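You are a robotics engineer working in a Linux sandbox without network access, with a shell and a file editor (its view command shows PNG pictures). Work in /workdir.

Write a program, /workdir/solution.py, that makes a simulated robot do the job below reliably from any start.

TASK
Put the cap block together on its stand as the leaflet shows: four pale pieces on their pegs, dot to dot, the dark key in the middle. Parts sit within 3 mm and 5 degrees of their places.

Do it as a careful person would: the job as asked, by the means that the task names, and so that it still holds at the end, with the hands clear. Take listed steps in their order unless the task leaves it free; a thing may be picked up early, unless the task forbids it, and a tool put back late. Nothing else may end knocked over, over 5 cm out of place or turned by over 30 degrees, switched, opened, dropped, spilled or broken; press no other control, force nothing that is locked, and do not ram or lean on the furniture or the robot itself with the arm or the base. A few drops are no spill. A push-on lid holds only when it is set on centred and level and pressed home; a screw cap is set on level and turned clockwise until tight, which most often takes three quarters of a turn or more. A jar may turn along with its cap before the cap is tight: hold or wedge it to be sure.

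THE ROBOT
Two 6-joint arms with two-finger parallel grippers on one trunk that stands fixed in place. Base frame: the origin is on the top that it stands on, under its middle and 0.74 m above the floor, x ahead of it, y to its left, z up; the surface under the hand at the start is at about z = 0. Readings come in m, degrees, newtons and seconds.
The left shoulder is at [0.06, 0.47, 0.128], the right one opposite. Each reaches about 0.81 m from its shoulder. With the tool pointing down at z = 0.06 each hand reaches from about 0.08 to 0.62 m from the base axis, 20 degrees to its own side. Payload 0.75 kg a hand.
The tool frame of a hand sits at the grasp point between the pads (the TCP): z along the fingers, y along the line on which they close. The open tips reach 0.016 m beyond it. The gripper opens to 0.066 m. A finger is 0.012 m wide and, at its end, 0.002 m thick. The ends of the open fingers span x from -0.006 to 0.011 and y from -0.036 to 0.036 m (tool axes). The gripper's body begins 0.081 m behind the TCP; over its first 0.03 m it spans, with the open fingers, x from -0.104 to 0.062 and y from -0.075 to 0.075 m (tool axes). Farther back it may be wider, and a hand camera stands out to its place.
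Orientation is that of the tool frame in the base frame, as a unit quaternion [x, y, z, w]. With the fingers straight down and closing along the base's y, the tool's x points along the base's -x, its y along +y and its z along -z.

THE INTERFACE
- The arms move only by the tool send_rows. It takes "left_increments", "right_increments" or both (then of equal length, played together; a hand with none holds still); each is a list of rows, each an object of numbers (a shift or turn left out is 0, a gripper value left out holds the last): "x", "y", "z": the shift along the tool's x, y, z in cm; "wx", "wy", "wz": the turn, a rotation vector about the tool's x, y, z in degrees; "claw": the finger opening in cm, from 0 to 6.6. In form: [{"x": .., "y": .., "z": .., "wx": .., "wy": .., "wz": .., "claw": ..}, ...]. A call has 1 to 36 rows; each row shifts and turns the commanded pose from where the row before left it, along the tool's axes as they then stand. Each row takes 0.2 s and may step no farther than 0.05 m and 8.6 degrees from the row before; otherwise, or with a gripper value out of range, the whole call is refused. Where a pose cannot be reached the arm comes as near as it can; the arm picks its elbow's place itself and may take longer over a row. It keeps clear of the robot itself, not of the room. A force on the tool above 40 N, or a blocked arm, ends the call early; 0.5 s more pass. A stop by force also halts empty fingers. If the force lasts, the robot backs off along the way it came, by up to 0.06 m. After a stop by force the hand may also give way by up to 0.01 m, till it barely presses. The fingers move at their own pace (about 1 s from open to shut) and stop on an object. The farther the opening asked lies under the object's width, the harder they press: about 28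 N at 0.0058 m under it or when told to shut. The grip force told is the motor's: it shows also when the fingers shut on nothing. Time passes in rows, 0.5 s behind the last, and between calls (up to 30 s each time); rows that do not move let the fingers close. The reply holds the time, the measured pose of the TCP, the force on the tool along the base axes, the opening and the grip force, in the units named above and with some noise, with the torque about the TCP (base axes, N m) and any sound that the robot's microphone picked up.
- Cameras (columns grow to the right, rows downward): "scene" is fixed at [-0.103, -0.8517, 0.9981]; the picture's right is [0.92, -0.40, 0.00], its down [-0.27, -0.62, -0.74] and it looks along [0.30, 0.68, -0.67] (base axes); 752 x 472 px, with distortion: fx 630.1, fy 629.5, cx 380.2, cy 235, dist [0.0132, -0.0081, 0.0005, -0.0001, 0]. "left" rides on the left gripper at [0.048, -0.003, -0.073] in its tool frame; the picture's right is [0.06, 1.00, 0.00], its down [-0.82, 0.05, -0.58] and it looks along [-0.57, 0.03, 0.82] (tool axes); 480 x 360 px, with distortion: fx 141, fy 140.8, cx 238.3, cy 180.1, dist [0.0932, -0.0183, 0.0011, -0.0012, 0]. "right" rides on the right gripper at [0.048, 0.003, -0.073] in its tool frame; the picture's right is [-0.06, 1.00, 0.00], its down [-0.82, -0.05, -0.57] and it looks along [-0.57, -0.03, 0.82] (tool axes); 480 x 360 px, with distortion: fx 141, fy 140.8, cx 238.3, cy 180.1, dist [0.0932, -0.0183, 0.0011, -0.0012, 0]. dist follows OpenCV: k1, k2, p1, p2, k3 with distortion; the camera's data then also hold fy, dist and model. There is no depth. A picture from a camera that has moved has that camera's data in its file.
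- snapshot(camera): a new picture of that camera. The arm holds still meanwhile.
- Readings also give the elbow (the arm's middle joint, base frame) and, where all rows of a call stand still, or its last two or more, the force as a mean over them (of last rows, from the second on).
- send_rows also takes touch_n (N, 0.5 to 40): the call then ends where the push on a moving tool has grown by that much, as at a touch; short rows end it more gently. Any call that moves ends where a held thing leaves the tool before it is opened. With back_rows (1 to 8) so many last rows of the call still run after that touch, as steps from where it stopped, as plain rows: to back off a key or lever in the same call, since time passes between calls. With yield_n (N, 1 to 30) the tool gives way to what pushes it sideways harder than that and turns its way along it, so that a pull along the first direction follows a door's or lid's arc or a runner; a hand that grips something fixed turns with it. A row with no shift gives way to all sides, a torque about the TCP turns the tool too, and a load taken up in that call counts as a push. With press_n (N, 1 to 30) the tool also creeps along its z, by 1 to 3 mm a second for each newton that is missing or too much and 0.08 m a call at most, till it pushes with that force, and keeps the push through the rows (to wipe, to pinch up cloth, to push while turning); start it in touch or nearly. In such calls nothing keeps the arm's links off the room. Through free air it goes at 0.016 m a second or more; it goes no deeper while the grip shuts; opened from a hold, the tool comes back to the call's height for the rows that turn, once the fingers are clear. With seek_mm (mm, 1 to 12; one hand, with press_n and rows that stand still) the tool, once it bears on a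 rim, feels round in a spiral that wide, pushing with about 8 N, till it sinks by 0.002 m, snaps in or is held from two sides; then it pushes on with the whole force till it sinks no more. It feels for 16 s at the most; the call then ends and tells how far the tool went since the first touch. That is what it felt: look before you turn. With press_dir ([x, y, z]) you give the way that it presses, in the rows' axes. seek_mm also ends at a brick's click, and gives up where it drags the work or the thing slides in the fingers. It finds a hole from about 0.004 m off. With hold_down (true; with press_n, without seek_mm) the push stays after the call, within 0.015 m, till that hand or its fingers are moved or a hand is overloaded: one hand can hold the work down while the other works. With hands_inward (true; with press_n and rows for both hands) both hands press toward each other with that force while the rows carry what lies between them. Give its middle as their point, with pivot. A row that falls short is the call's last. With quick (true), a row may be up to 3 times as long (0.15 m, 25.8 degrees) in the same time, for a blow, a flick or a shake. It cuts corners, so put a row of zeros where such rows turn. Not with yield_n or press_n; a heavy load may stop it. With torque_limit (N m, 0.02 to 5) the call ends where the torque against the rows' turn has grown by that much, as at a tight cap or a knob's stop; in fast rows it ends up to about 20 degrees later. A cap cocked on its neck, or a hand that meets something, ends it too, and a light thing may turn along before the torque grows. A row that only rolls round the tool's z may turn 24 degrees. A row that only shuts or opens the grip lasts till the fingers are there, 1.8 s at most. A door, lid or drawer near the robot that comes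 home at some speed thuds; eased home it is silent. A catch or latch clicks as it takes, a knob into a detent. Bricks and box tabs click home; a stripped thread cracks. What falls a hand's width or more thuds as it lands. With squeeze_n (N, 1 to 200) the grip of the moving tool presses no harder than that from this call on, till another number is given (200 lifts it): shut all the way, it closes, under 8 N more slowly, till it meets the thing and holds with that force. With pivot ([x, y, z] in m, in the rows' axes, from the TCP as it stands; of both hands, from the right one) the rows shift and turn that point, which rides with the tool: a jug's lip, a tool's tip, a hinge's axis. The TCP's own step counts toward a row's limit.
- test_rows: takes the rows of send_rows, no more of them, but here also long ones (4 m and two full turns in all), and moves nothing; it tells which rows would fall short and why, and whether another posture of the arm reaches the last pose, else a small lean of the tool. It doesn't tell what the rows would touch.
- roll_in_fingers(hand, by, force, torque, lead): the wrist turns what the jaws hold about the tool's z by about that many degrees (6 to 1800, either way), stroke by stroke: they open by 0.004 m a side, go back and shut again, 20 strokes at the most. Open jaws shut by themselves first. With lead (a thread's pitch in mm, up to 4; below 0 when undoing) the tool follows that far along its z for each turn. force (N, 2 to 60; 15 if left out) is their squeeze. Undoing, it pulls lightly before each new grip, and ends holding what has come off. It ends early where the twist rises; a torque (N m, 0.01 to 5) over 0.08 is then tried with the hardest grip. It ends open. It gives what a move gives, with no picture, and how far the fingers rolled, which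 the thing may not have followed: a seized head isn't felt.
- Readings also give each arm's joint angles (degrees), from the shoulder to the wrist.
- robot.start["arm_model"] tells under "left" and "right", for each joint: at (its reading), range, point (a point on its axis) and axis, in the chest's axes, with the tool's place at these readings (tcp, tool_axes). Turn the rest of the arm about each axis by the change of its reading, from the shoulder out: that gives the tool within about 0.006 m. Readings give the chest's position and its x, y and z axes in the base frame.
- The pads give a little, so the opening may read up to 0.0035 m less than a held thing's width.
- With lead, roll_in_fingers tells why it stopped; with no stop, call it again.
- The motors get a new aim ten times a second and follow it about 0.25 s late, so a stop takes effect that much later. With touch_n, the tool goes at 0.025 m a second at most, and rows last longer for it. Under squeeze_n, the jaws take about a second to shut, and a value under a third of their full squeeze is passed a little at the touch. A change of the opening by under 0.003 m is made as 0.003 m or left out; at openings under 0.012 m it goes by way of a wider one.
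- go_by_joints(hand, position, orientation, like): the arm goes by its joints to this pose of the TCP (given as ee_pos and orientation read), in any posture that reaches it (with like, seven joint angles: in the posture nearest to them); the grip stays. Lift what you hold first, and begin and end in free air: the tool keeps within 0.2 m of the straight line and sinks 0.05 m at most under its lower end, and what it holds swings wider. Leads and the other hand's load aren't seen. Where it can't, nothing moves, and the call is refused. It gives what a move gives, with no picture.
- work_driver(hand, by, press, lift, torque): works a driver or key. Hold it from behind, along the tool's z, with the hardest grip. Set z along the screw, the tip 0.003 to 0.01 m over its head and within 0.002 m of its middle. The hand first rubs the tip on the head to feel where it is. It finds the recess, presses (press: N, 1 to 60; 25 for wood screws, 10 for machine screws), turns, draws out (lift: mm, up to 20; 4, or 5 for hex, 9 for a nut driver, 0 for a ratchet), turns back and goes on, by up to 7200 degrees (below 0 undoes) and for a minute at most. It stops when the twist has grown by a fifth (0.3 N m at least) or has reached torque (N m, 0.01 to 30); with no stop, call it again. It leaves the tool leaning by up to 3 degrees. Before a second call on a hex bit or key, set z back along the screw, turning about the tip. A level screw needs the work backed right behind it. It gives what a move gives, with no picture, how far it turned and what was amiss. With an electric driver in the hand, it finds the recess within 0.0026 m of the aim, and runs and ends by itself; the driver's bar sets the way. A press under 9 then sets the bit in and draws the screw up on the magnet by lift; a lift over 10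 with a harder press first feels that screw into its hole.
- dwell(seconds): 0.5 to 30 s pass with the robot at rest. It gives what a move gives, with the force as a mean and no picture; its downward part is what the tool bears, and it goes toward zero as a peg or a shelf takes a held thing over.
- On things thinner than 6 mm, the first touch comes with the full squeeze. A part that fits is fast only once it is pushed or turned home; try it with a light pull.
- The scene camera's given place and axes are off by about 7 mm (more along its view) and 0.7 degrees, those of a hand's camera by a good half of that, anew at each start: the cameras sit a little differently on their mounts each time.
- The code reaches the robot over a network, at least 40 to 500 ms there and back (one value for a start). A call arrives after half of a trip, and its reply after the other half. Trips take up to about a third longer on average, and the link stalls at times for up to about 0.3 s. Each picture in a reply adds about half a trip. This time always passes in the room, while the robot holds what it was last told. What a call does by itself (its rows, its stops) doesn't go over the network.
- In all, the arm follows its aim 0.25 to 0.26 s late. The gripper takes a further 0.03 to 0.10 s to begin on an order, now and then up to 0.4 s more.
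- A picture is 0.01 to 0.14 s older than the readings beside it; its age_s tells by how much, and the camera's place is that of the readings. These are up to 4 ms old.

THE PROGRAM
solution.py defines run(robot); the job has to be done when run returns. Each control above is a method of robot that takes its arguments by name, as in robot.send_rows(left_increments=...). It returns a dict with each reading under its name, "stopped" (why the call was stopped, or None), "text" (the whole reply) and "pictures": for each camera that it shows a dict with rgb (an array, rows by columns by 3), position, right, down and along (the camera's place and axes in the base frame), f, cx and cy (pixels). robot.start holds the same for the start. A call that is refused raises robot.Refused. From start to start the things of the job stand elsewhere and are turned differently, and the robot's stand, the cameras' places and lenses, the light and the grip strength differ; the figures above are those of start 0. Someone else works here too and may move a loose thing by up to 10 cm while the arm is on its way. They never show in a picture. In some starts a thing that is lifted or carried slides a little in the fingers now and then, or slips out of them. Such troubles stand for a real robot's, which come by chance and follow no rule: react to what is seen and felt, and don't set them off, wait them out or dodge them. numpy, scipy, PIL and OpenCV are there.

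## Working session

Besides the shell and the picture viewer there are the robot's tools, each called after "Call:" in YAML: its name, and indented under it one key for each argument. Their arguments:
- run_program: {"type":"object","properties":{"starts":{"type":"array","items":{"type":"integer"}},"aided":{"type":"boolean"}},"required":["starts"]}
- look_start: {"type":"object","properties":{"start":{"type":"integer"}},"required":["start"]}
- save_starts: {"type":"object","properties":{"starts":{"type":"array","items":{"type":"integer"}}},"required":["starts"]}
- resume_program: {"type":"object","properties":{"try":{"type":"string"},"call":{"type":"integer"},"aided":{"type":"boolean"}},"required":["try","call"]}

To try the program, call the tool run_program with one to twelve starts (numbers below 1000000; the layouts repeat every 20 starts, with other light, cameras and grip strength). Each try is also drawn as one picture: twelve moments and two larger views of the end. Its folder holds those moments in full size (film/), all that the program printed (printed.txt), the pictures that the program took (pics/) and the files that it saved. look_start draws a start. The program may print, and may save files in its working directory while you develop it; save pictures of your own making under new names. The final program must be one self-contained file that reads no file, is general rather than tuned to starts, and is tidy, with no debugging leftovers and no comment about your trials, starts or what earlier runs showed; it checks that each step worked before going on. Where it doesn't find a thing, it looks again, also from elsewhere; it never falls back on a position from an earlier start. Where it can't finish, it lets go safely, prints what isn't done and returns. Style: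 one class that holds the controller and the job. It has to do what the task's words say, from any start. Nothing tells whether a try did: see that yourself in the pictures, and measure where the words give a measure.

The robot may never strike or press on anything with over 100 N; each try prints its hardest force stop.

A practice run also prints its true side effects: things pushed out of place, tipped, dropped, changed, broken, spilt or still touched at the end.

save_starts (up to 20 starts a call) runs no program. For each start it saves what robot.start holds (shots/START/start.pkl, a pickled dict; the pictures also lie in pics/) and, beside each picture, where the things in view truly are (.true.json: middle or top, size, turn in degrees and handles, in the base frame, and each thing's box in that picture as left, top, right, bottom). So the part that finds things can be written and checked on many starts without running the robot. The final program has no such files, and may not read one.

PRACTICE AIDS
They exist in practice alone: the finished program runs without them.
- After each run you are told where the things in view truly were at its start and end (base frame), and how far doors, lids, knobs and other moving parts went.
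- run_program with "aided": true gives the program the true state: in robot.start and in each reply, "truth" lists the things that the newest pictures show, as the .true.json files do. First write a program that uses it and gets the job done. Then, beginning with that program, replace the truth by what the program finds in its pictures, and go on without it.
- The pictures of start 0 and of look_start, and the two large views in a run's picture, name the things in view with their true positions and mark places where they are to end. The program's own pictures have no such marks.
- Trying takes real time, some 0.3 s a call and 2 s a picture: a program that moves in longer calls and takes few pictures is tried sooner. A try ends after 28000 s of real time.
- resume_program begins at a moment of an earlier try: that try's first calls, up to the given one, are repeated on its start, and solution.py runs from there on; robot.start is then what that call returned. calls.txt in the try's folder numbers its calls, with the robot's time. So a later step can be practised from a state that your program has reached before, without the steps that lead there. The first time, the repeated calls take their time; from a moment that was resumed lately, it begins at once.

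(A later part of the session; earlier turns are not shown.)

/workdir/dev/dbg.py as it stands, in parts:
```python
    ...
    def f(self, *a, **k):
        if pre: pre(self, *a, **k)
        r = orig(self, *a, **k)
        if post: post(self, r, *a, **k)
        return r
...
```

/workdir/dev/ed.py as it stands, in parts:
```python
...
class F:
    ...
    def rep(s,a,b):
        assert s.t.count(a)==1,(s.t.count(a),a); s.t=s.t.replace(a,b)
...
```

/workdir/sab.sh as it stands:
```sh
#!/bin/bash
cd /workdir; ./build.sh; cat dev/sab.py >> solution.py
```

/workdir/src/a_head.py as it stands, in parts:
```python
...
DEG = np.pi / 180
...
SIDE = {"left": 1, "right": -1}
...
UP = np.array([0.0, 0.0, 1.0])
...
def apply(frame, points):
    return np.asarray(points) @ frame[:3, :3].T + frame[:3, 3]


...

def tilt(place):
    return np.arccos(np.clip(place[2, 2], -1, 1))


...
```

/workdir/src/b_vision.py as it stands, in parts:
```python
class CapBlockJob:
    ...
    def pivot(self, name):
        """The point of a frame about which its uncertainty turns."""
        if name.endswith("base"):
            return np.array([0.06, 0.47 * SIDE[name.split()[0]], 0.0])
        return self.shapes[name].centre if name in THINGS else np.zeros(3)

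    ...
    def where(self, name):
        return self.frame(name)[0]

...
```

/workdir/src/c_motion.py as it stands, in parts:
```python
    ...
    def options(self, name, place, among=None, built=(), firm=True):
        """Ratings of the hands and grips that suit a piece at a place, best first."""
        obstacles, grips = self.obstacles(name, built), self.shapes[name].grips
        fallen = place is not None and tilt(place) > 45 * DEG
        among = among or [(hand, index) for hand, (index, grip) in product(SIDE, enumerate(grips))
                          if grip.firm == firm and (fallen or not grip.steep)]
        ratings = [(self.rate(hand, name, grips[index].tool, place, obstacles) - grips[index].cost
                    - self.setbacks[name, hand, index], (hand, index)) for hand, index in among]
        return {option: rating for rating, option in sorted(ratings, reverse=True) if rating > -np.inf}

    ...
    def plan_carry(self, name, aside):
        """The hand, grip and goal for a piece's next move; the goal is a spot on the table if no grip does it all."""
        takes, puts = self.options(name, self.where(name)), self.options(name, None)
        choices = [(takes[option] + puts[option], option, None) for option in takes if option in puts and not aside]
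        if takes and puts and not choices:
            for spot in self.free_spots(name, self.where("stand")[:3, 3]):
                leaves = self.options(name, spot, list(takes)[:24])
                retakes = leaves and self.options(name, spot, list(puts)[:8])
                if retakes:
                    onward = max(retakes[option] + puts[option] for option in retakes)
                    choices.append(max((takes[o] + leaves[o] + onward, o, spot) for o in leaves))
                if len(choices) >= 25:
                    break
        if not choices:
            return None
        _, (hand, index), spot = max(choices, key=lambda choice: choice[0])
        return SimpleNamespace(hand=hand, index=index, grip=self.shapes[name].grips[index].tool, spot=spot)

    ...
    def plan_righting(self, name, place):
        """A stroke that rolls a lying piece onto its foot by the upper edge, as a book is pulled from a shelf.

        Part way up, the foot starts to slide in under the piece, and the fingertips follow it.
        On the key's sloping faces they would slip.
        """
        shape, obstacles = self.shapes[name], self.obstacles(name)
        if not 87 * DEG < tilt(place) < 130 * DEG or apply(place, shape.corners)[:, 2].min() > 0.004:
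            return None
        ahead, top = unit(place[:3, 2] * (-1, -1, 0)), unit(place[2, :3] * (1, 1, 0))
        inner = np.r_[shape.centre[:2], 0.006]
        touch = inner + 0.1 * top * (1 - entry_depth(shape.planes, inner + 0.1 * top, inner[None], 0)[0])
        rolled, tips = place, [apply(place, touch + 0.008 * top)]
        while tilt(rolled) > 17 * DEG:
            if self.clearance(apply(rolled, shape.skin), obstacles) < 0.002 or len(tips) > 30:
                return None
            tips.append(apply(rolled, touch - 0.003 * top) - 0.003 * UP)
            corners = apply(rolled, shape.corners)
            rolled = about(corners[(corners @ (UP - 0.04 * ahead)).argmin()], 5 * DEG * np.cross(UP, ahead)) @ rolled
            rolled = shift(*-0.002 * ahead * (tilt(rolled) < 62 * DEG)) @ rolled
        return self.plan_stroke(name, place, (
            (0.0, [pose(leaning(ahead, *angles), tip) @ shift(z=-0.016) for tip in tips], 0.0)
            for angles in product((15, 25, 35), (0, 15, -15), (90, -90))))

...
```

```bash
cd /workdir; sed -n '/TOPPLED key \[-1/,$p' runs/021_start119/dbg.txt | grep -v 'refit\|keyev\| see ' | cut -c1-200 | head -150
```

```text
! TOPPLED key [-1  0  0] [324. 174.  22.] [-0.99 -0.02  0.15]
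PLAN key ASIDE [323.68 173.92  21.53] ('left', 'toolz', array([ 0.88,  0.  , -0.48]), 'toolx', array([ 0.48, -0.  ,  0.88]), 'at', array([ 0.,  0., 80.]), (array([0.34, 0.16, 0.  ]), array([  0.,   0.
  route 9 top 0.151 cpu 0.3
  #119 t326 drive l   at [317.54 235.35  97.87] miss [-0.37  0.02  0.73] [ 0.09 -0.   -0.29] F[ 1. -1.  2.]  
  found key [323.85 175.84  21.62] [-67.64  64.16  74.45] up [-1.    0.01  0.09] None free
  #121 t332 drive l   at [320.42 234.85  76.31] miss [-0.29  0.42 -0.9 ] [ 0.23 -0.05 -0.17] F[ 1. -1.  2.]  
  #123 t334 drive l   at [321.14 224.5   52.56] miss [ 0.03  0.74 -0.32] [-0.16 -0.02  0.04] F[-0.  0.  2.]  
  #125 t336 drive l   at [322.46 211.25  25.78] miss [ 0.88 -0.41  0.69] [0.09 0.03 0.28] F[-4.  1.  1.]  
  #127 t339 drive l   at [318.19 235.19  98.1 ] miss [ 0.28 -0.14  0.97] [-0.13 -0.18  0.1 ] F[-0. -1. -3.]  
PICK key False
FIND key
  route 9 top 0.247 cpu 0.1
  #128 t343 drive l   at [345.02 152.14 245.46] miss [ 1.23 -1.07 -1.54] [ 0.05  0.25 -0.28] F[-3.  3. -2.]  
  found key [323.36 173.05  21.64] [-67.15  63.49  74.95] up [-0.99  0.01  0.1 ] None free
  route 3 top 0.231 cpu 0.0
  #130 t348 drive l   at [321.78 175.3  200.06] miss [-0.79  1.35 -1.11] [0.05 0.26 0.15] F[ 4. -3.  1.]  
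  route 9 top 0.190 cpu 0.1
  #132 t352 drive l   at [233.73 140.85 136.73] miss [-1.25  0.57 -1.1 ] [-0.15  0.14 -0.22] F[1. 1. 1.]  
!     grip True [324. 174.  22.] [-0.99 -0.02  0.14]
PLAN key ASIDE [323.62 173.66  21.54] ('left', 'toolz', array([ 0.93,  0.  , -0.36]), 'toolx', array([-0.36,  0.  , -0.93]), 'at', array([ 0.,  0., 80.]), (array([0.34, 0.16, 0.  ]), array([0., 0., 0.
  route 25 top 0.157 cpu 0.4
  #135 t365 drive l   at [318.22 224.65  98.55] miss [-0.3  -0.8   1.01] [-0.26 -0.11 -0.44] F[1. 0. 2.]  
  #137 t367 drive l   at [320.21 221.98  78.35] miss [ 0.03 -0.01 -0.76] [0.43 0.27 0.21] F[-1.  0.  1.]  
  #139 t369 drive l   at [320.09 215.44  55.32] miss [-0.94 -0.9   1.24] [-0.28 -0.09 -0.25] F[ 1. -0.  1.]  
  #141 t371 drive l   at [323.02 210.14  26.32] miss [1.22 0.81 0.64] [0.01 0.16 0.15] F[1. 0. 2.]  
  #143 fingers left 0 0.0482 33.0
  #145 t375 drive l   at [323.08 209.58  54.43] miss [-0.34 -0.04 -0.91] [ 0.02 -0.04 -0.02] F[ 1. -0. -4.]  
PICK key True
  route 14 top 0.126 cpu 0.2
  STOP stopped in row 36 (left hand): the held thing left the tool; the commanded pose is now the measured one
  #148 t384 drive l   at [338.1  159.14 109.03] miss [-0.57 -0.75 -1.66] [-1.03  0.71 -0.56] F[ 0. -3. -1.] STOPPED 
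  #149 fingers left 0.066 0.0655 0.1
  #150 t389 drive l   at [280.09 160.33 128.91] miss [-1.55 -0.12 -1.23] [-0.84  0.17 -0.31] F[ 2. -4. -2.]  
FIND key
  route 12 top 0.247 cpu 0.1
  #151 t395 drive l   at [359.29 135.72 246.59] miss [ 0.31 -0.5  -0.41] [ 0.12  0.21 -0.33] F[-3.  4. -2.]  
  found key [350.72  90.73  24.21] [ -11.05  119.96 -122.8 ] up [-0.01 -1.    0.02] None free
  route 4 top 0.236 cpu 0.1
  #153 t400 drive l   at [349.33  90.98 200.37] miss [-0.66 -0.7  -3.36] [ 0.24  0.19 -0.14] F[ 4. -5.  2.]  
  route 9 top 0.191 cpu 0.1
  #155 t404 drive l   at [259.88  64.77 140.58] miss [-0.45  0.29 -0.17] [-0.   -0.05 -0.14] F[ 1. -4. -1.]  
!     grip True [351.  91.  24.] [-0.02 -1.    0.01]
PLAN key ASIDE [350.99  91.37  24.  ] None
NUDGE key [350.99  91.37  24.  ] [-0.02 -1.    0.01]
PLANPUSH key ('left', 0, array([-0.34, -0.25, -0.91]), array([356.4 ,  11.42,  24.5 ]), array([356.4 ,  51.42,  24.5 ]))
  route 17 top 0.154 cpu 1.9
  #157 t414 drive l   at [383.09  30.63  92.88] miss [1.5  0.31 0.84] [ 0.03 -0.32  0.04] F[-6.  5. -1.]  
  #160 fingers left 0 0.0 25.7
  #161 t420 drive l   at [356.34  13.43  23.35] miss [-0.26  1.73 -0.39] [ 0.02  0.   -0.44] F[-1.  0.  2.]  
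  #162 t424 drive l T at [354.27  49.31  22.07] miss [-2.31 -2.39 -1.7 ] [0.15 0.24 0.28] F[ 6. -6. -0.]  
  #163 t427 drive l   at [378.28  66.19  81.14] miss [-0.36 -0.79 -4.13] [0.25 0.38 0.6 ] F[ 1. -0. -2.]  
  #164 fingers left 0.066 0.0661 0.1
FIND key
  route 9 top 0.249 cpu 0.2
  #165 t433 drive l   at [357.79  81.73 251.33] miss [-1.11  0.16  2.46] [-0.14  0.03 -0.08] F[ 1. -1. -1.]  
  found key [352.04 119.41  23.88] [  -9.56  122.17 -122.51] up [-0. -1.  0.] None free
  route 4 top 0.241 cpu 0.1
  #167 t438 drive l   at [351.12 120.14 203.92] miss [-0.16 -0.19  0.52] [ 0.26 -0.19 -0.4 ] F[ 4. -4.  1.]  
  route 8 top 0.192 cpu 0.1
  #169 t442 drive l   at [260.73  89.31 141.57] miss [-1.69 -0.24  1.45] [-0.48  0.41  0.22] F[ 0. -4. -0.]  
!     slide True [352. 120.  24.] [-0.01 -1.   -0.01]
PLAN key ASIDE [351.98 119.94  23.77] None
NUDGE key [351.98 119.94  23.77] [-0.01 -1.   -0.01]
  route 17 top 0.154 cpu 1.0
  #171 t450 drive l   at [343.35 167.32  93.13] miss [-0.88  1.29  0.54] [-0.29 -0.3   0.01] F[ 0. -1.  1.]  
  #174 fingers left 0.0 0.0 25.0
  #175 t454 drive l   at [345.96 160.74  72.59] miss [ 0.89 -0.09  0.21] [ 0.09 -0.   -0.01] F[-0.  0.  2.]  
  #176 t460 drive l T at [340.63 190.8   34.72] miss [0.36 0.61 0.68] [ 0.11 -0.26 -0.02] F[-0.  1.  3.]  
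  #177 t463 drive l   at [337.58 208.46 103.23] miss [ 0.48 -0.49  0.99] [ 0.08 -0.4   0.21] F[-0.  0. -2.]  
  #178 fingers left 0.066 0.0661 0.0
FIND key
  route 10 top 0.247 cpu 0.1
  #179 t469 drive l   at [372.16  97.21 245.4 ] miss [ 0.88  0.46 -1.6 ] [-0.13  0.06  0.18] F[-3.  3. -2.]  
  found key [345.73 163.11  43.65] [ 0.    0.   10.66] up [0. 0. 1.] None 
  route 4 top 0.245 cpu 0.1
  #181 t473 drive l   at [345.54 164.52 223.04] miss [ 0.62  0.54 -0.13] [ 0.43  0.3  -0.29] F[ 4. -4.  2.]  
  route 9 top 0.213 cpu 0.1
  #183 t477 drive l   at [256.59 127.2  160.6 ] miss [-1.2  -0.69  0.61] [-0.01  0.2  -0.  ] F[ 1. -4. -0.]  
!     right True [346. 163.  44.] [ 0. -0.  1.]
NUDGE key [345.65 163.14  43.66] [ 0. -0.  1.]
  route 15 top 0.157 cpu 0.2
  #185 t483 drive l   at [407.23 174.95 129.52] miss [ 0.63  0.61 -0.84] [0.12 0.08 0.23] F[-5.  3. -1.]  
  #188 fingers left 0.024 0.0245 0.1
  #189 t488 drive l   at [390.81 171.53  82.98] miss [ 0.52  0.17 -2.07] [0.23 0.07 0.02] F[ 5. -4.  1.]  
  #190 t496 drive l T at [301.08 154.79  85.58] miss [-0.67 -0.46  0.52] [-0.12 -0.3  -0.07] F[ 1. -2. -1.]  
  #191 t498 drive l   at [324.25 159.19 153.19] miss [-0.05 -0.    1.72] [ 0.16 -0.42  0.08] F[ 0. -1. -2.]  
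  #192 fingers left 0.066 0.0659 0.1
FIND key
  route 7 top 0.247 cpu 0.1
  #193 t504 drive l   at [365.22 141.   247.29] miss [-0.77 -0.26  0.29] [ 0.01 -0.01 -0.01] F[-4.  4. -3.]  
  found key [299.18 155.08  22.69] [ 116.47   11.21 -126.98] up [-1.   -0.01  0.09] None free
  route 5 top 0.240 cpu 0.1
  #195 t510 drive l   at [297.37 155.99 202.4 ] miss [-1.09 -0.04  0.19] [-0.05  0.01 -0.3 ] F[ 3. -4.  1.]  
  route 9 top 0.192 cpu 0.1
  #197 t514 drive l   at [207.27 128.85 138.86] miss [-0.55  0.25  0.12] [-0.24  0.18  0.14] F[-0. -0.  2.]  
! TOPPLED key [1 0 0] [299. 155.  22.] [-0.99  0.01  0.1 ]
PLAN key ASIDE [298.82 154.68  22.15] None
NUDGE key [298.82 154.68  22.15] [-0.99  0.01  0.1 ]
PLANPUSH key ('left', 0.024, array([ 0.17, -0.31, -0.94]), array([230.4 , 142.01,  24.98]), array([269.04, 152.36,  24.98]))
  route 8 top 0.147 cpu 0.7
  #199 t520 drive l   at [217.86 165.71  97.07] miss [0.4  0.39 1.22] [-0.19 -0.22 -0.02] F[ 0. -0.  2.]  
  #201 t522 drive l   at [216.96 166.32  93.83] miss [-0.5   1.   -2.01] [ 0.47  0.17 -0.03] F[-1.  2. -2.]  
FIND key
  route 12 top 0.247 cpu 0.2
  #202 t528 drive l   at [316.88 129.54 247.78] miss [-0.03 -1.17  0.78] [-0.32  0.02 -0.34] F[-3.  4. -2.]  
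  found key [299.23 154.62  22.21] [ 117.12   11.19 -126.63] up [-1.   -0.01  0.08] None free
  route 3 top 0.234 cpu 0.0
  #204 t533 drive l   at [298.49 156.18 200.54] miss [-0.02  0.61 -1.19] [0.24 0.31 0.3 ] F[ 2. -5.  1.]  
  route 9 top 0.190 cpu 0.1
  #206 t537 drive l   at [208.02 127.47 139.6 ] miss [ 0.16 -0.85  1.05] [-0.08  0.31 -0.06] F[0. 1. 2.]  
!     slide True [299. 154.  22.] [-1.   0.   0.1]
PLAN key ASIDE [298.94 154.44  21.92] None
NUDGE key [298.94 154.44  21.92] [-1.   0.   0.1]
PLANPUSH key ('left', 0.024, array([ 0.17, -0.31, -0.94]), array([230.52, 141.77,  24.98]), array([269.16, 152.12,  24.98]))
  route 8 top 0.147 cpu 0.6
  #208 t543 drive l   at [217.82 166.08  95.55] miss [0.15 1.16 0.19] [-0.06 -0.1   0.04] F[ 1. -0.  2.]  
  #211 fingers left 0.024 0.0245 0.0
  #212 t549 drive l   at [229.45 139.84  24.03] miss [-0.91 -1.89 -0.31] [-0.27  0.17 -0.25] F[-2.  4.  1.]  
  #213 t550 drive l   at [230.81 143.47  23.54] miss [ 0.45  1.75 -0.8 ] [ 0.31 -0.09 -0.04] F[ 1. -3. -2.]  
  #214 t554 drive l T at [267.77 150.2   25.11] miss [-1.22 -1.88  0.83] [ 0.09 -0.14  0.16] F[-4.  2.  0.]  
  #215 t557 drive l   at [256.63 170.89  92.59] miss [ 0.95 -0.76  1.95] [-0.03 -0.3   0.47] F[ 1. -0. -2.]  
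  #216 fingers left 0.066 0.0661 0.0
FIND key
  route 12 top 0.247 cpu 0.2
  #217 t565 drive l   at [316.9  130.52 245.05] miss [ 0.03  0.04 -1.95] [0.04 0.09 0.13] F[-3.  4. -2.]  
  found key [323.29 159.58  22.33] [ 112.34   12.55 -128.  ] up [-0.99 -0.    0.13] None free
  route 3 top 0.232 cpu 0.0
  #219 t570 drive l   at [321.73 159.85 201.  ] miss [-0.79 -0.64 -0.86] [ 0.12 -0.04 -0.25] F[ 4. -3.  1.]  
  route 9 top 0.190 cpu 0.1
  #221 t574 drive l   at [234.14 128.58 137.99] miss [ 0.59  0.09 -0.22] [0.18 0.18 0.2 ] F[ 0. -0.  2.]  
!     slide True [323. 160.  22.] [-0.99  0.01  0.11]
PLAN key ASIDE [323.03 159.63  21.84] None
NUDGE key [323.03 159.63  21.84] [-0.99  0.01  0.11]
PLANPUSH key ('left', 0.024, array([ 0.09,  0.  , -1.  ]), array([249.64, 159.63,  25.94]), array([289.64, 159.63,  25.94]))
  route 9 top 0.150 cpu 0.4
  #223 t580 drive l   at [243.65 160.3   98.01] miss [0.21 0.68 1.16] [-0.08 -0.14  0.02] F[0. 0. 2.]  
  #225 t581 drive l   at [242.22 159.1   95.67] miss [-0.34  0.2   0.09] [-0.14  0.    0.03] F[-0. -1.  2.]  
  #227 fingers left 0.024 0.0245 0.0
  #228 t586 drive l   at [249.92 159.56  24.17] miss [ 0.33  0.25 -0.02] [-0.15  0.17 -0.23] F[ 1. -0.  3.]  
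  #229 t590 drive l T at [288.13 157.95  24.79] miss [-1.46 -1.41  0.15] [ 0.24  0.01 -0.1 ] F[-2.  2.  1.]  
  #230 t593 drive l   at [281.41 156.63  93.73] miss [ 0.15 -0.55 -0.73] [ 0.23 -0.19  0.11] F[ 1.  0. -4.]  
  #231 fingers left 0.066 0.0659 0.1
FIND key
  route 14 top 0.247 cpu 0.3
  #232 t602 drive l   at [342.73 136.48 246.1 ] miss [ 0.32 -0.07 -0.9 ] [0.08 0.18 0.05] F[-3.  3. -2.]  
  found key [343.62 157.66  22.37] [ 119.16    3.37 -132.49] up [-0.99 -0.01  0.11] None free
  route 3 top 0.232 cpu 0.0
  #234 t606 drive l   at [341.96 158.83 201.71] miss [-0.86  0.29 -0.18] [0.32 0.2  0.06] F[ 3. -4.  1.]  
  found key [343.98 157.73  22.14] [ 117.56    0.84 -132.56] up [-0.99  0.03  0.12] None free
  route 9 top 0.191 cpu 0.1
```

```bash
cd /workdir/dev; export OMP_NUM_THREADS=1; cat show.py; python3 show.py 021_start112 112 129 143 147
```

```text
from off import *
R=load_run(sys.argv[1]); ims=[]; ns=list(map(int,sys.argv[2:])); sc=float(os.environ.get('S',1.3))
for n in ns:
    e=R[n]; job=job_at(e,not os.environ.get('RE'))
    if os.environ.get('RE'): print(n,job.observe(e['camera']))
    v=job.take_view(e['camera']); ims.append(marks(job,v,sc,os.environ.get('M')))
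mont(ims,'../v/a.png',3 if len(ns)!=4 else 2,labels=ns)
```

View /workdir/v/a.png

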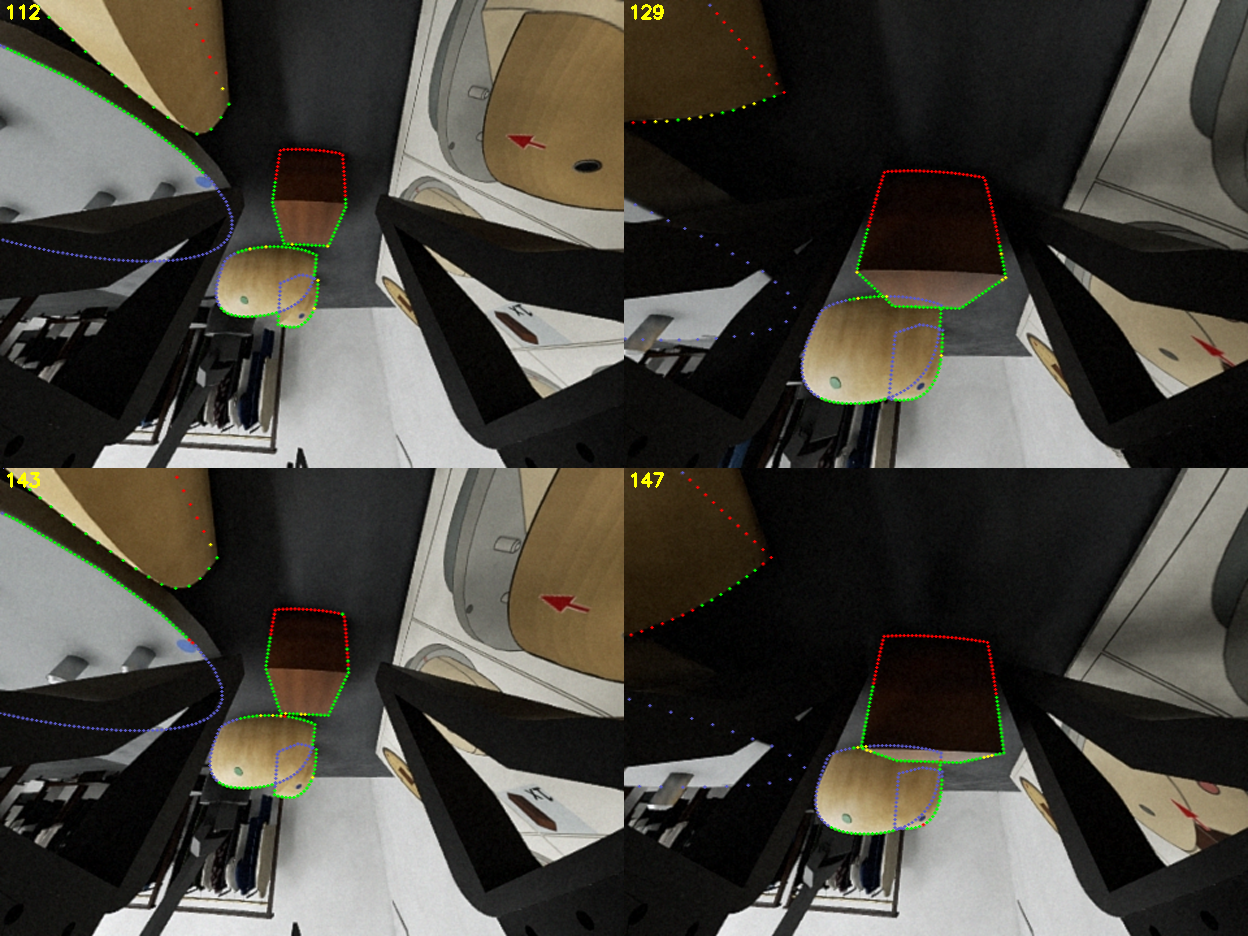

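```bash
cd /workdir; sed -n '/TOPPLED key \[0 1/,/TOPPLED key \[-1/p' runs/021_start115/dbg.txt | grep -v 'refit\|keyev\|route' | grep -A9 'NUDGE' | cut -c1-200 | head -90
```

```text
NUDGE key [408.82 117.12  24.09] [ 0.02 -1.   -0.01]
PLANPUSH key ('left', 0, array([ 0.02,  0.08, -1.  ]), array([396.04,  69.41,  25.94]), array([406.39, 108.05,  25.94]))
  #120 t362 drive l   at [395.47  64.58  95.03] miss [0.96 0.87 1.61] [-0.01 -0.31 -0.05] F[ 2. -1.  2.]  
 #121 see left {'st': '61/63', 'br': '72/81', 'bl': '42/42', 'ke': '72/76'} ['bl', 'br', 'ke', 'st']  
 #122 see left {'st': '60/63', 'br': '74/81', 'bl': '42/42', 'ke': '69/76'} ['bl', 'br', 'ke', 'st']  
  #123 fingers left 0 0.0 21.2
  #124 t368 drive l   at [396.39  68.61  25.21] miss [ 0.15 -0.54 -0.12] [-0.24  0.01  0.11] F[ 1. -1.  2.]  
  #125 t372 drive l T at [405.08 105.88  22.14] miss [-1.63 -1.87 -2.98] [ 0.5   0.31 -0.34] F[ 5. -6. -0.]  
  #126 t375 drive l   at [403.44  99.6   87.41] miss [-0.91 -0.02 -4.45] [ 0.32  0.13 -0.2 ] F[ 2.  0. -2.]  
  #127 fingers left 0.066 0.0655 0.0
--
NUDGE key [415.4  143.03  23.39] [ 0.03 -1.   -0.  ]
  #135 t402 drive l   at [465.59 136.98  90.58] miss [ 2.43  1.27 -0.94] [ 0.22 -0.29  0.17] F[ 2. -2.  2.]  
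 #136 see left {'st': '55/68', 'br': '13/17', 'na': '19/23', 'gr': '32/36', 'ke': '56/57'} ['br', 'gr', 'ke', 'na', 'st']  
  #137 t403 drive l   at [463.22 135.52  88.57] miss [-0.24 -0.42 -3.02] [0.07 0.15 0.  ] F[ 2. -2. -2.]  
 #138 see left {'st': '56/69', 'br': '16/19', 'na': '19/22', 'gr': '33/36', 'ke': '59/61'} ['br', 'gr', 'ke', 'na', 'st']  
  #139 fingers left 0.0 0.0 21.4
  #140 t408 drive l   at [454.84 131.67  68.96] miss [-1.47 -0.95 -2.19] [0.54 0.17 0.06] F[ 9. -5. -0.]  
  #141 t414 drive l T at [485.53 123.16  37.36] miss [1.39 1.2  5.25] [-0.39 -0.2   0.34] F[ 1. -1.  2.]  
  #142 t417 drive l   at [502.21 132.02  87.13] miss [0.21 0.47 3.3 ] [-0.33 -0.09  0.3 ] F[-8.  4. -2.]  
  #143 fingers left 0.066 0.0655 0.1
--
NUDGE key [412.65 135.6   24.  ] [-0.02 -1.   -0.  ]
  #150 t439 drive l   at [464.07 138.66  91.55] miss [ 3.13  3.2  -0.43] [ 0.45 -0.37  0.29] F[ 1. -1.  2.]  
 #151 see left {'st': '49/55', 'br': '0/2', 'na': '20/24', 'gr': '30/35', 'ke': '52/56'} ['gr', 'ke', 'na', 'st']  
  #152 t441 drive l   at [459.54 134.16  89.99] miss [-1.98 -1.28 -2.02] [ 0.11  0.13 -0.08] F[-5.  4. -1.]  
  #153 t442 drive l   at [462.05 135.39  92.47] miss [ 0.53 -0.05  0.45] [-0.13  0.09 -0.02] F[-8.  4. -1.]  
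 #154 see left {'st': '50/56', 'br': '3/6', 'na': '20/23', 'gr': '35/36', 'ke': '57/59'} ['gr', 'ke', 'na', 'st']  
  #155 fingers left 0.0 0.0 21.1
  #156 t447 drive l   at [454.66 130.03  71.46] miss [-0.15 -1.    0.26] [-0.03  0.08 -0.09] F[ 6. -4.  0.]  
  #157 t453 drive l T at [484.75 126.47  33.21] miss [0.99 1.29 1.1 ] [ 0.   -0.18  0.2 ] F[ 2. -1.  1.]  
  #158 t456 drive l   at [506.58 141.02  97.17] miss [ 0.61  0.8  -1.31] [-0.11 -0.12  0.42] F[-8.  4. -2.]  
--
NUDGE key [412.69 128.64  23.81] [-0.04 -1.   -0.  ]
  #166 t478 drive l   at [462.28 138.38  91.43] miss [ 1.78  2.51 -0.71] [ 0.37 -0.06 -0.23] F[ 2. -2.  2.]  
 #167 see left {'st': '44/46', 'br': '7/8', 'na': '16/23', 'gr': '30/33', 'ke': '68/70'} ['gr', 'ke', 'na', 'st']  
  #168 t480 drive l   at [459.6  133.28  94.22] miss [-1.31 -2.29  2.29] [-0.02 -0.14 -0.16] F[-4.  2. -2.]  
  #169 t481 drive l   at [461.47 136.06  91.93] miss [ 0.56  0.49 -0.  ] [-0.08 -0.16  0.08] F[ 1. -0.  2.]  
 #170 see left {'st': '41/45', 'br': '9/10', 'na': '16/20', 'gr': '32/34', 'ke': '60/62'} ['gr', 'ke', 'na', 'st']  
  #171 fingers left 0.0 0.0 19.4
  #172 t486 drive l   at [454.48 130.6   69.34] miss [-0.52  0.37 -1.58] [ 0.1  -0.   -0.07] F[ 1. -1.  1.]  
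  #173 t491 drive l T at [485.29 130.67  30.66] miss [ 0.57  1.58 -0.96] [-0.03 -0.05  0.2 ] F[-1.  0.  2.]  
  #174 t494 drive l   at [504.31 147.95  93.59] miss [-0.15  0.93 -2.38] [0.18 0.28 0.4 ] F[-8.  4. -2.]  
--
NUDGE nape [ 203.84 -358.67   43.06] [ 0. -0.  1.]
  #182 t514 drive l   at [278.29 470.7  303.92] miss [-1.71  0.7   3.92] [-0.04 -1.1  -0.04] F[ 3. -0.  0.]  
  #183 t517 drive r   at [ 258.23 -397.13  128.77] miss [ 1.68  0.17 -0.14] [0.25 0.23 0.08] F[ 0. -0.  3.]  
 #184 see right {'na': '101/101', 'gr': '37/37'} ['gr', 'na']  
  #185 t519 drive r   at [ 257.27 -396.81  130.02] miss [0.66 0.48 1.08] [-0.1  -0.45 -0.32] F[ 4.  1. -0.]  
 #186 see right {'na': '100/100', 'gr': '37/37'} ['gr', 'na']  
  #187 fingers right 0.024 0.0236 0.1
  #188 t524 drive r   at [ 243.15 -388.57   84.81] miss [-0.66 -0.7  -0.51] [-0.04  0.46  0.1 ] F[ 0. -1.  2.]  
  #189 t531 drive r T at [ 171.49 -334.37   86.64] miss [0.3  0.35 1.33] [ 0.03 -0.36 -0.08] F[3. 1. 1.]  
  #190 t534 drive r   at [ 189.73 -348.9   152.5 ] miss [-0.65 -0.33 -0.03] [ 0.36 -0.35  0.18] F[ 0. -0. -4.]  
--
NUDGE nape [ 156.13 -326.58   25.33] [-0.   -1.    0.01]
  #202 t569 drive r   at [ 194.89 -351.2    93.28] miss [-0.52  0.56 -0.37] [0.17 0.42 0.23] F[0. 1. 2.]  
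 #203 see right {'st': '61/72', 'br': '17/17', 'na': '92/95', 'bl': '26/29', 'ke': '22/29'} ['bl', 'br', 'ke', 'na', 'st']  
 #204 see right {'st': '57/72', 'br': '17/17', 'na': '94/95', 'bl': '25/29', 'ke': '22/29'} ['bl', 'br', 'ke', 'na', 'st']  
  #205 fingers right 0.0 0.0 19.2
  #206 t574 drive r   at [ 191.97 -349.23   72.94] miss [ 1.1  -0.52  0.19] [ 0.08 -0.07 -0.45] F[ 0. -0.  3.]  
  STOP stopped in row 9 (right hand): the force on the tool changed by as much as was asked; the commanded pose now l
  #208 t577 drive r T at [ 192.86 -349.54   63.94] miss [-22.53  15.03  30.2 ] [ 0.22  0.04 -0.05] F[3. 2. 0.] STOPPED 
  #209 t580 drive r   at [ 207.16 -361.44  131.36] miss [-0.95 -2.01 -0.17] [-0.19 -0.6   0.45] F[-1.  0. -3.]  
  #210 fingers right 0.066 0.0655 0.0
--
NUDGE nape [ 157.47 -327.26   25.33] [-0.   -1.    0.01]
  #219 t606 drive r   at [ 196.21 -352.34   93.44] miss [-0.69  0.06 -0.35] [-0.3   0.32 -0.29] F[1. 0. 2.]  
 #220 see right {'st': '55/72', 'br': '17/17', 'na': '91/95', 'bl': '27/30', 'ke': '20/29'} ['bl', 'br', 'ke', 'na', 'st']  
 #221 see right {'st': '60/72', 'br': '17/17', 'na': '93/95', 'bl': '29/30', 'ke': '22/29'} ['bl', 'br', 'ke', 'na', 'st']  
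  #222 fingers right 0.0 0.0 19.7
  #223 t611 drive r   at [ 192.66 -348.87   72.97] miss [0.36 0.49 0.23] [ 0.03  0.21 -0.07] F[1. 0. 2.]  
  #224 t617 drive r T at [ 216.99 -365.     33.86] miss [0.1  0.09 0.29] [ 0.13 -0.22 -0.03] F[1. 1. 2.]  
  #225 t620 drive r   at [ 232.09 -375.37  101.86] miss [ 0.13 -0.55  0.33] [ 0.36 -0.51 -0.15] F[ 0.  0. -3.]  
  #226 fingers right 0.066 0.0659 0.2
FIND nape
--
NUDGE key [449.76 128.02  43.5 ] [-0.  0.  1.]
  #237 t650 drive r   at [ 280.4  -470.17  298.96] miss [ 0.4  -0.17 -1.04] [0.18 0.67 0.  ] F[-3. -1. -3.]  
  #238 t655 drive l   at [448.61 185.57 125.63] miss [-0.7  -0.36 -4.56] [ 0.43  0.6  -0.13] F[-3.  2. -1.]  
 #239 see left {'st': '34/37', 'br': '7/9', 'na': '6/7', 'gr': '32/39', 'bl': '66/66', 'ke': '52/57'} ['bl', 'gr', 'ke', 'st']  
 #240 see left {'st': '35/37', 'br': '7/9', 'na': '4/7', 'gr': '31/39', 'bl': '66/66', 'ke': '54/56'} ['bl', 'gr', 'ke', 'st']  
  #241 fingers left 0.024 0.0236 0.0
  #242 t661 drive l   at [450.12 168.9   84.3 ] miss [ 0.63 -0.6  -0.79] [ 0.08  0.22 -0.16] F[ 1. -0.  2.]  
  #243 t668 drive l T at [449.61  79.41  83.96] miss [-0.51 -0.09 -1.14] [-0.31  0.08  0.04] F[-4.  4. -1.]  
  #244 t671 drive l   at [449.17 103.58 145.2 ] miss [-0.35 -0.12 -4.41] [0.09 0.34 0.25] F[ 1. -1. -2.]  
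  #245 fingers left 0.066 0.0657 0.0
```

```bash
cd /workdir/src; PYTHONPATH=../dev python3 - <<'E'
from ed import F
with F('c_motion.py') as f:
    f.rep('''        On the key's sloping faces they would slip.
''','''        On the key's sloping faces they would slip. Far from the shoulder the arm is softer, and aims deeper.
''')
    f.rep('''        rolled, tips = place, [apply(place, touch + 0.008 * top)]
''','''        rolled, tips = place, [apply(place, touch + 0.008 * top)]
        give = 0.014 * min(np.linalg.norm(tips[0] - self.pivot(hand + " base")) for hand in SIDE) - 0.001
''')
    f.rep("- 0.003 * top) - 0.003 * UP)", "- 0.003 * top) - give * UP)")
    f.rep('''        choices = [(takes[option] + puts[option], option, None) for option in takes if option in puts and not aside]
''','''        direct = not (aside or lying(self.where(name)))
        choices = [(takes[option] + puts[option], option, None) for option in takes if option in puts and direct]
''')
    f.rep('''        fallen = place is not None and tilt(place) > 45 * DEG
''','')
    f.rep("(fallen or not grip.steep)]", "(not grip.steep or place is not None and lying(place))]")
with F('a_head.py') as f:
    f.rep('''def tilt(place):''','''def lying(place):
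    return tilt(place) > 45 * DEG


def tilt(place):''')
E
cd ..; sed -i 's/MAXDROPS, PDROP, PTIP = .*/MAXDROPS, PDROP, PTIP = 3, {"key": 0.5, "brow": 0.25, "nape": 0.25}, 0.6/' dev/sab.py; ./sab.sh
```

```text
1591 solution.py
```

Call:
run_program:
  starts: [102,105,109,110,116,117,118,120]
  aided: true

```text
start 102: the program ran to its end; ended at 814 s after 337 calls; force stops 0; side effects: none; picture: runs/022_start102/film.png
truly, at the start (base frame, m): brow piece middle [0.065, 0.263, 0.044], turned -44.0 degrees; nape piece middle [0.032, -0.245, 0.043], turned -40.0 degrees; side piece middle [0.337, -0.229, 0.043], turned -129.0 degrees; side piece middle [0.249, 0.357, 0.043], turned 84.0 degrees; block key middle [0.253, 0.256, 0.044], turned 32.0 degrees; cap block leaflet middle [0.524, 0.09, 0.133], turned -94.0 degrees
truly, at the end (base frame, m): brow piece middle [0.127, 0.07, 0.094], turned -90.0 degrees; nape piece middle [0.242, 0.07, 0.093], turned -90.0 degrees; side piece middle [0.185, 0.122, 0.093], turned -90.0 degrees; side piece middle [0.227, -0.05, 0.043], turned -77.0 degrees; block key middle [0.253, 0.256, 0.044], turned 32.0 degrees
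! DROP green side [ 313.55 -144.17  116.56] [-0.49 -0.15  0.86]
! DROP green side [250.49  18.43 225.38] [ 0.23 -0.5   0.83]
! DROP black side [186.06 -79.12 117.6 ] [0.24 0.49 0.84]
Not done: there is no way to take hold of the black side.
Not in the block: black side, key.
cpu 190

start 105: the program ran to its end; ended at 1088 s after 469 calls; force stops 0; side effects: none; picture: runs/022_start105/film.png
truly, at the start (base frame, m): brow piece middle [0.228, 0.098, 0.044], turned -102.0 degrees; nape piece middle [0.29, -0.284, 0.043], turned -14.0 degrees; side piece middle [0.128, -0.163, 0.043], turned -130.0 degrees; side piece middle [0.431, -0.013, 0.043], turned -154.0 degrees; block key middle [0.367, 0.176, 0.044], turned 16.0 degrees; cap block leaflet middle [0.626, -0.204, 0.133], turned -90.0 degrees
truly, at the end (base frame, m): brow piece middle [0.227, -0.08, 0.094], turned -90.0 degrees; nape piece middle [0.343, -0.08, 0.093], turned -90.0 degrees; side piece middle [0.284, -0.028, 0.093], turned -90.0 degrees; side piece middle [0.285, -0.132, 0.093], turned -90.0 degrees; block key middle [0.285, -0.081, 0.094], turned -90.0 degrees
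! DROP brow [219.83  89.47  85.58] [0.02 0.   1.  ]
! DROP nape [ 286.17 -280.82   93.51] [-0.49  0.27  0.83]
! DROP black side [ 275.87 -157.72  133.85] [ 0.01 -0.    1.  ]
The cap block is together.
cpu 203

start 109: the program ran to its end; ended at 774 s after 324 calls; force stops 0; side effects: none; picture: runs/022_start109/film.png
truly, at the start (base frame, m): brow piece middle [0.187, 0.07, 0.044], turned -102.0 degrees; nape piece middle [0.4, -0.366, 0.043], turned 5.0 degrees; side piece middle [0.326, -0.157, 0.043], turned -104.0 degrees; side piece middle [0.443, 0.29, 0.043], turned -162.0 degrees; block key middle [0.342, 0.107, 0.044], turned -128.0 degrees; cap block leaflet middle [0.685, 0.011, 0.133], turned -93.0 degrees
truly, at the end (base frame, m): brow piece middle [0.277, -0.03, 0.094], turned -90.0 degrees; nape piece middle [0.392, -0.03, 0.093], turned -90.0 degrees; side piece middle [0.334, 0.023, 0.093], turned -90.0 degrees; side piece middle [0.334, -0.082, 0.093], turned -90.0 degrees; block key middle [0.335, -0.029, 0.094], turned -90.0 degrees
! DROP key [341.69 105.14  75.35] [ 0.01 -0.01  1.  ]
The cap block is together.
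cpu 109

start 110: the program ran to its end; ended at 1022 s after 497 calls; force stops 2, the hardest at 45 N; side effects: none; picture: runs/022_start110/film.png
truly, at the start (base frame, m): brow piece middle [0.294, 0.256, 0.044], turned -85.0 degrees; nape piece middle [0.23, -0.296, 0.043], turned 8.0 degrees; side piece middle [0.238, -0.101, 0.043], turned 89.0 degrees; side piece middle [0.452, 0.313, 0.043], turned -112.0 degrees; block key middle [0.411, 0.082, 0.044], turned 83.0 degrees; cap block leaflet middle [0.627, -0.035, 0.133], turned -88.0 degrees
truly, at the end (base frame, m): brow piece middle [0.227, 0.02, 0.094], turned -90.0 degrees; nape piece middle [0.342, 0.02, 0.093], turned -90.0 degrees; side piece middle [0.04, 0.258, 0.027], turned 131.0 degrees; side piece middle [0.452, 0.313, 0.043], turned -112.0 degrees; block key middle [0.411, 0.082, 0.044], turned 83.0 degrees
! DROP green side [101.79 136.96 111.28] [ 0.02 -0.53  0.85]
Not done: the block doesn't come together.
Not in the block: green side, black side, key.
cpu 191

start 116: the program ran to its end; ended at 786 s after 340 calls; force stops 0; side effects: none; picture: runs/022_start116/film.png
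truly, at the start (base frame, m): brow piece middle [0.312, 0.13, 0.044], turned -76.0 degrees; nape piece middle [0.217, -0.328, 0.043], turned -32.0 degrees; side piece middle [0.336, -0.352, 0.043], turned -174.0 degrees; side piece middle [0.169, 0.307, 0.043], turned 49.0 degrees; block key middle [0.408, -0.05, 0.044], turned -144.0 degrees; cap block leaflet middle [0.575, -0.108, 0.133], turned -95.0 degrees
truly, at the end (base frame, m): brow piece middle [0.177, -0.08, 0.094], turned -90.0 degrees; nape piece middle [0.292, -0.08, 0.093], turned -90.0 degrees; side piece middle [0.234, -0.027, 0.093], turned -90.0 degrees; side piece middle [0.234, -0.132, 0.093], turned -90.0 degrees; block key middle [0.235, -0.08, 0.094], turned -90.0 degrees
! DROP black side [159.71 133.34  83.02] [ 0.01 -0.01  1.  ]
The cap block is together.
cpu 173

start 117: the program ran to its end; ended at 833 s after 378 calls; force stops 0; side effects: none; picture: runs/022_start117/film.png
truly, at the start (base frame, m): brow piece middle [0.165, 0.036, 0.044], turned -80.0 degrees; nape piece middle [0.186, -0.306, 0.043], turned 22.0 degrees; side piece middle [0.497, -0.313, 0.043], turned 6.0 degrees; side piece middle [0.357, 0.223, 0.043], turned -106.0 degrees; block key middle [0.417, 0.351, 0.044], turned -136.0 degrees; cap block leaflet middle [0.612, 0.025, 0.133], turned -90.0 degrees
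truly, at the end (base frame, m): brow piece middle [0.227, -0.08, 0.094], turned -91.0 degrees; nape piece middle [0.342, -0.081, 0.093], turned -90.0 degrees; side piece middle [0.285, -0.028, 0.093], turned -90.0 degrees; side piece middle [0.284, -0.133, 0.093], turned -90.0 degrees; block key middle [0.285, -0.079, 0.094], turned -90.0 degrees
! DROP nape [ 335.44 -115.32  130.71] [ 0.01 -0.02  1.  ]
! DROP key [420.06 351.74  73.05] [0. 0. 1.]
! DROP key [286.31 -40.45 248.05] [0.49 0.3  0.82]
The cap block is together.
cpu 113

start 118: the program ran to its end; ended at 902 s after 402 calls; force stops 0; side effects: none; picture: runs/022_start118/film.png
truly, at the start (base frame, m): brow piece middle [0.112, 0.155, 0.044], turned -95.0 degrees; nape piece middle [0.29, -0.322, 0.043], turned -22.0 degrees; side piece middle [0.285, -0.222, 0.043], turned 82.0 degrees; side piece middle [0.337, 0.29, 0.043], turned -79.0 degrees; block key middle [0.402, 0.071, 0.044], turned 39.0 degrees; cap block leaflet middle [0.569, -0.021, 0.133], turned -93.0 degrees
truly, at the end (base frame, m): brow piece middle [0.177, -0.03, 0.094], turned -90.0 degrees; nape piece middle [0.293, -0.03, 0.093], turned -90.0 degrees; side piece middle [0.235, 0.023, 0.093], turned -90.0 degrees; side piece middle [0.234, -0.083, 0.093], turned -90.0 degrees; block key middle [0.234, -0.029, 0.094], turned -91.0 degrees
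! DROP black side [194.96 -75.91 214.79] [-0.11 -0.6   0.79]
! DROP key [384.26  79.87  98.17] [-0.44 -0.3   0.85]
The cap block is together.
cpu 182

start 120: the program ran to its end; ended at 1105 s after 442 calls; force stops 0; side effects: none; picture: runs/022_start120/film.png
truly, at the start (base frame, m): brow piece middle [0.185, 0.204, 0.044], turned -63.0 degrees; nape piece middle [0.223, -0.235, 0.043], turned -3.0 degrees; side piece middle [0.442, 0.098, 0.043], turned 10.0 degrees; side piece middle [0.379, 0.379, 0.043], turned -37.0 degrees; block key middle [0.496, 0.238, 0.044], turned 10.0 degrees; cap block leaflet middle [0.65, -0.102, 0.133], turned -90.0 degrees
truly, at the end (base frame, m): brow piece middle [0.278, 0.02, 0.094], turned -91.0 degrees; nape piece middle [0.392, 0.02, 0.093], turned -90.0 degrees; side piece middle [0.335, 0.072, 0.093], turned -90.0 degrees; side piece middle [0.335, -0.033, 0.093], turned -91.0 degrees; block key middle [0.592, 0.242, 0.025], turned 18.0 degrees
! DROP black side [155.36   0.54 139.44] [0.04 0.55 0.83]
! DROP key [499.9  228.91  98.48] [ 0.17 -0.5   0.85]
Not done: the block doesn't come together.
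Not in the block: key.
cpu 272
```

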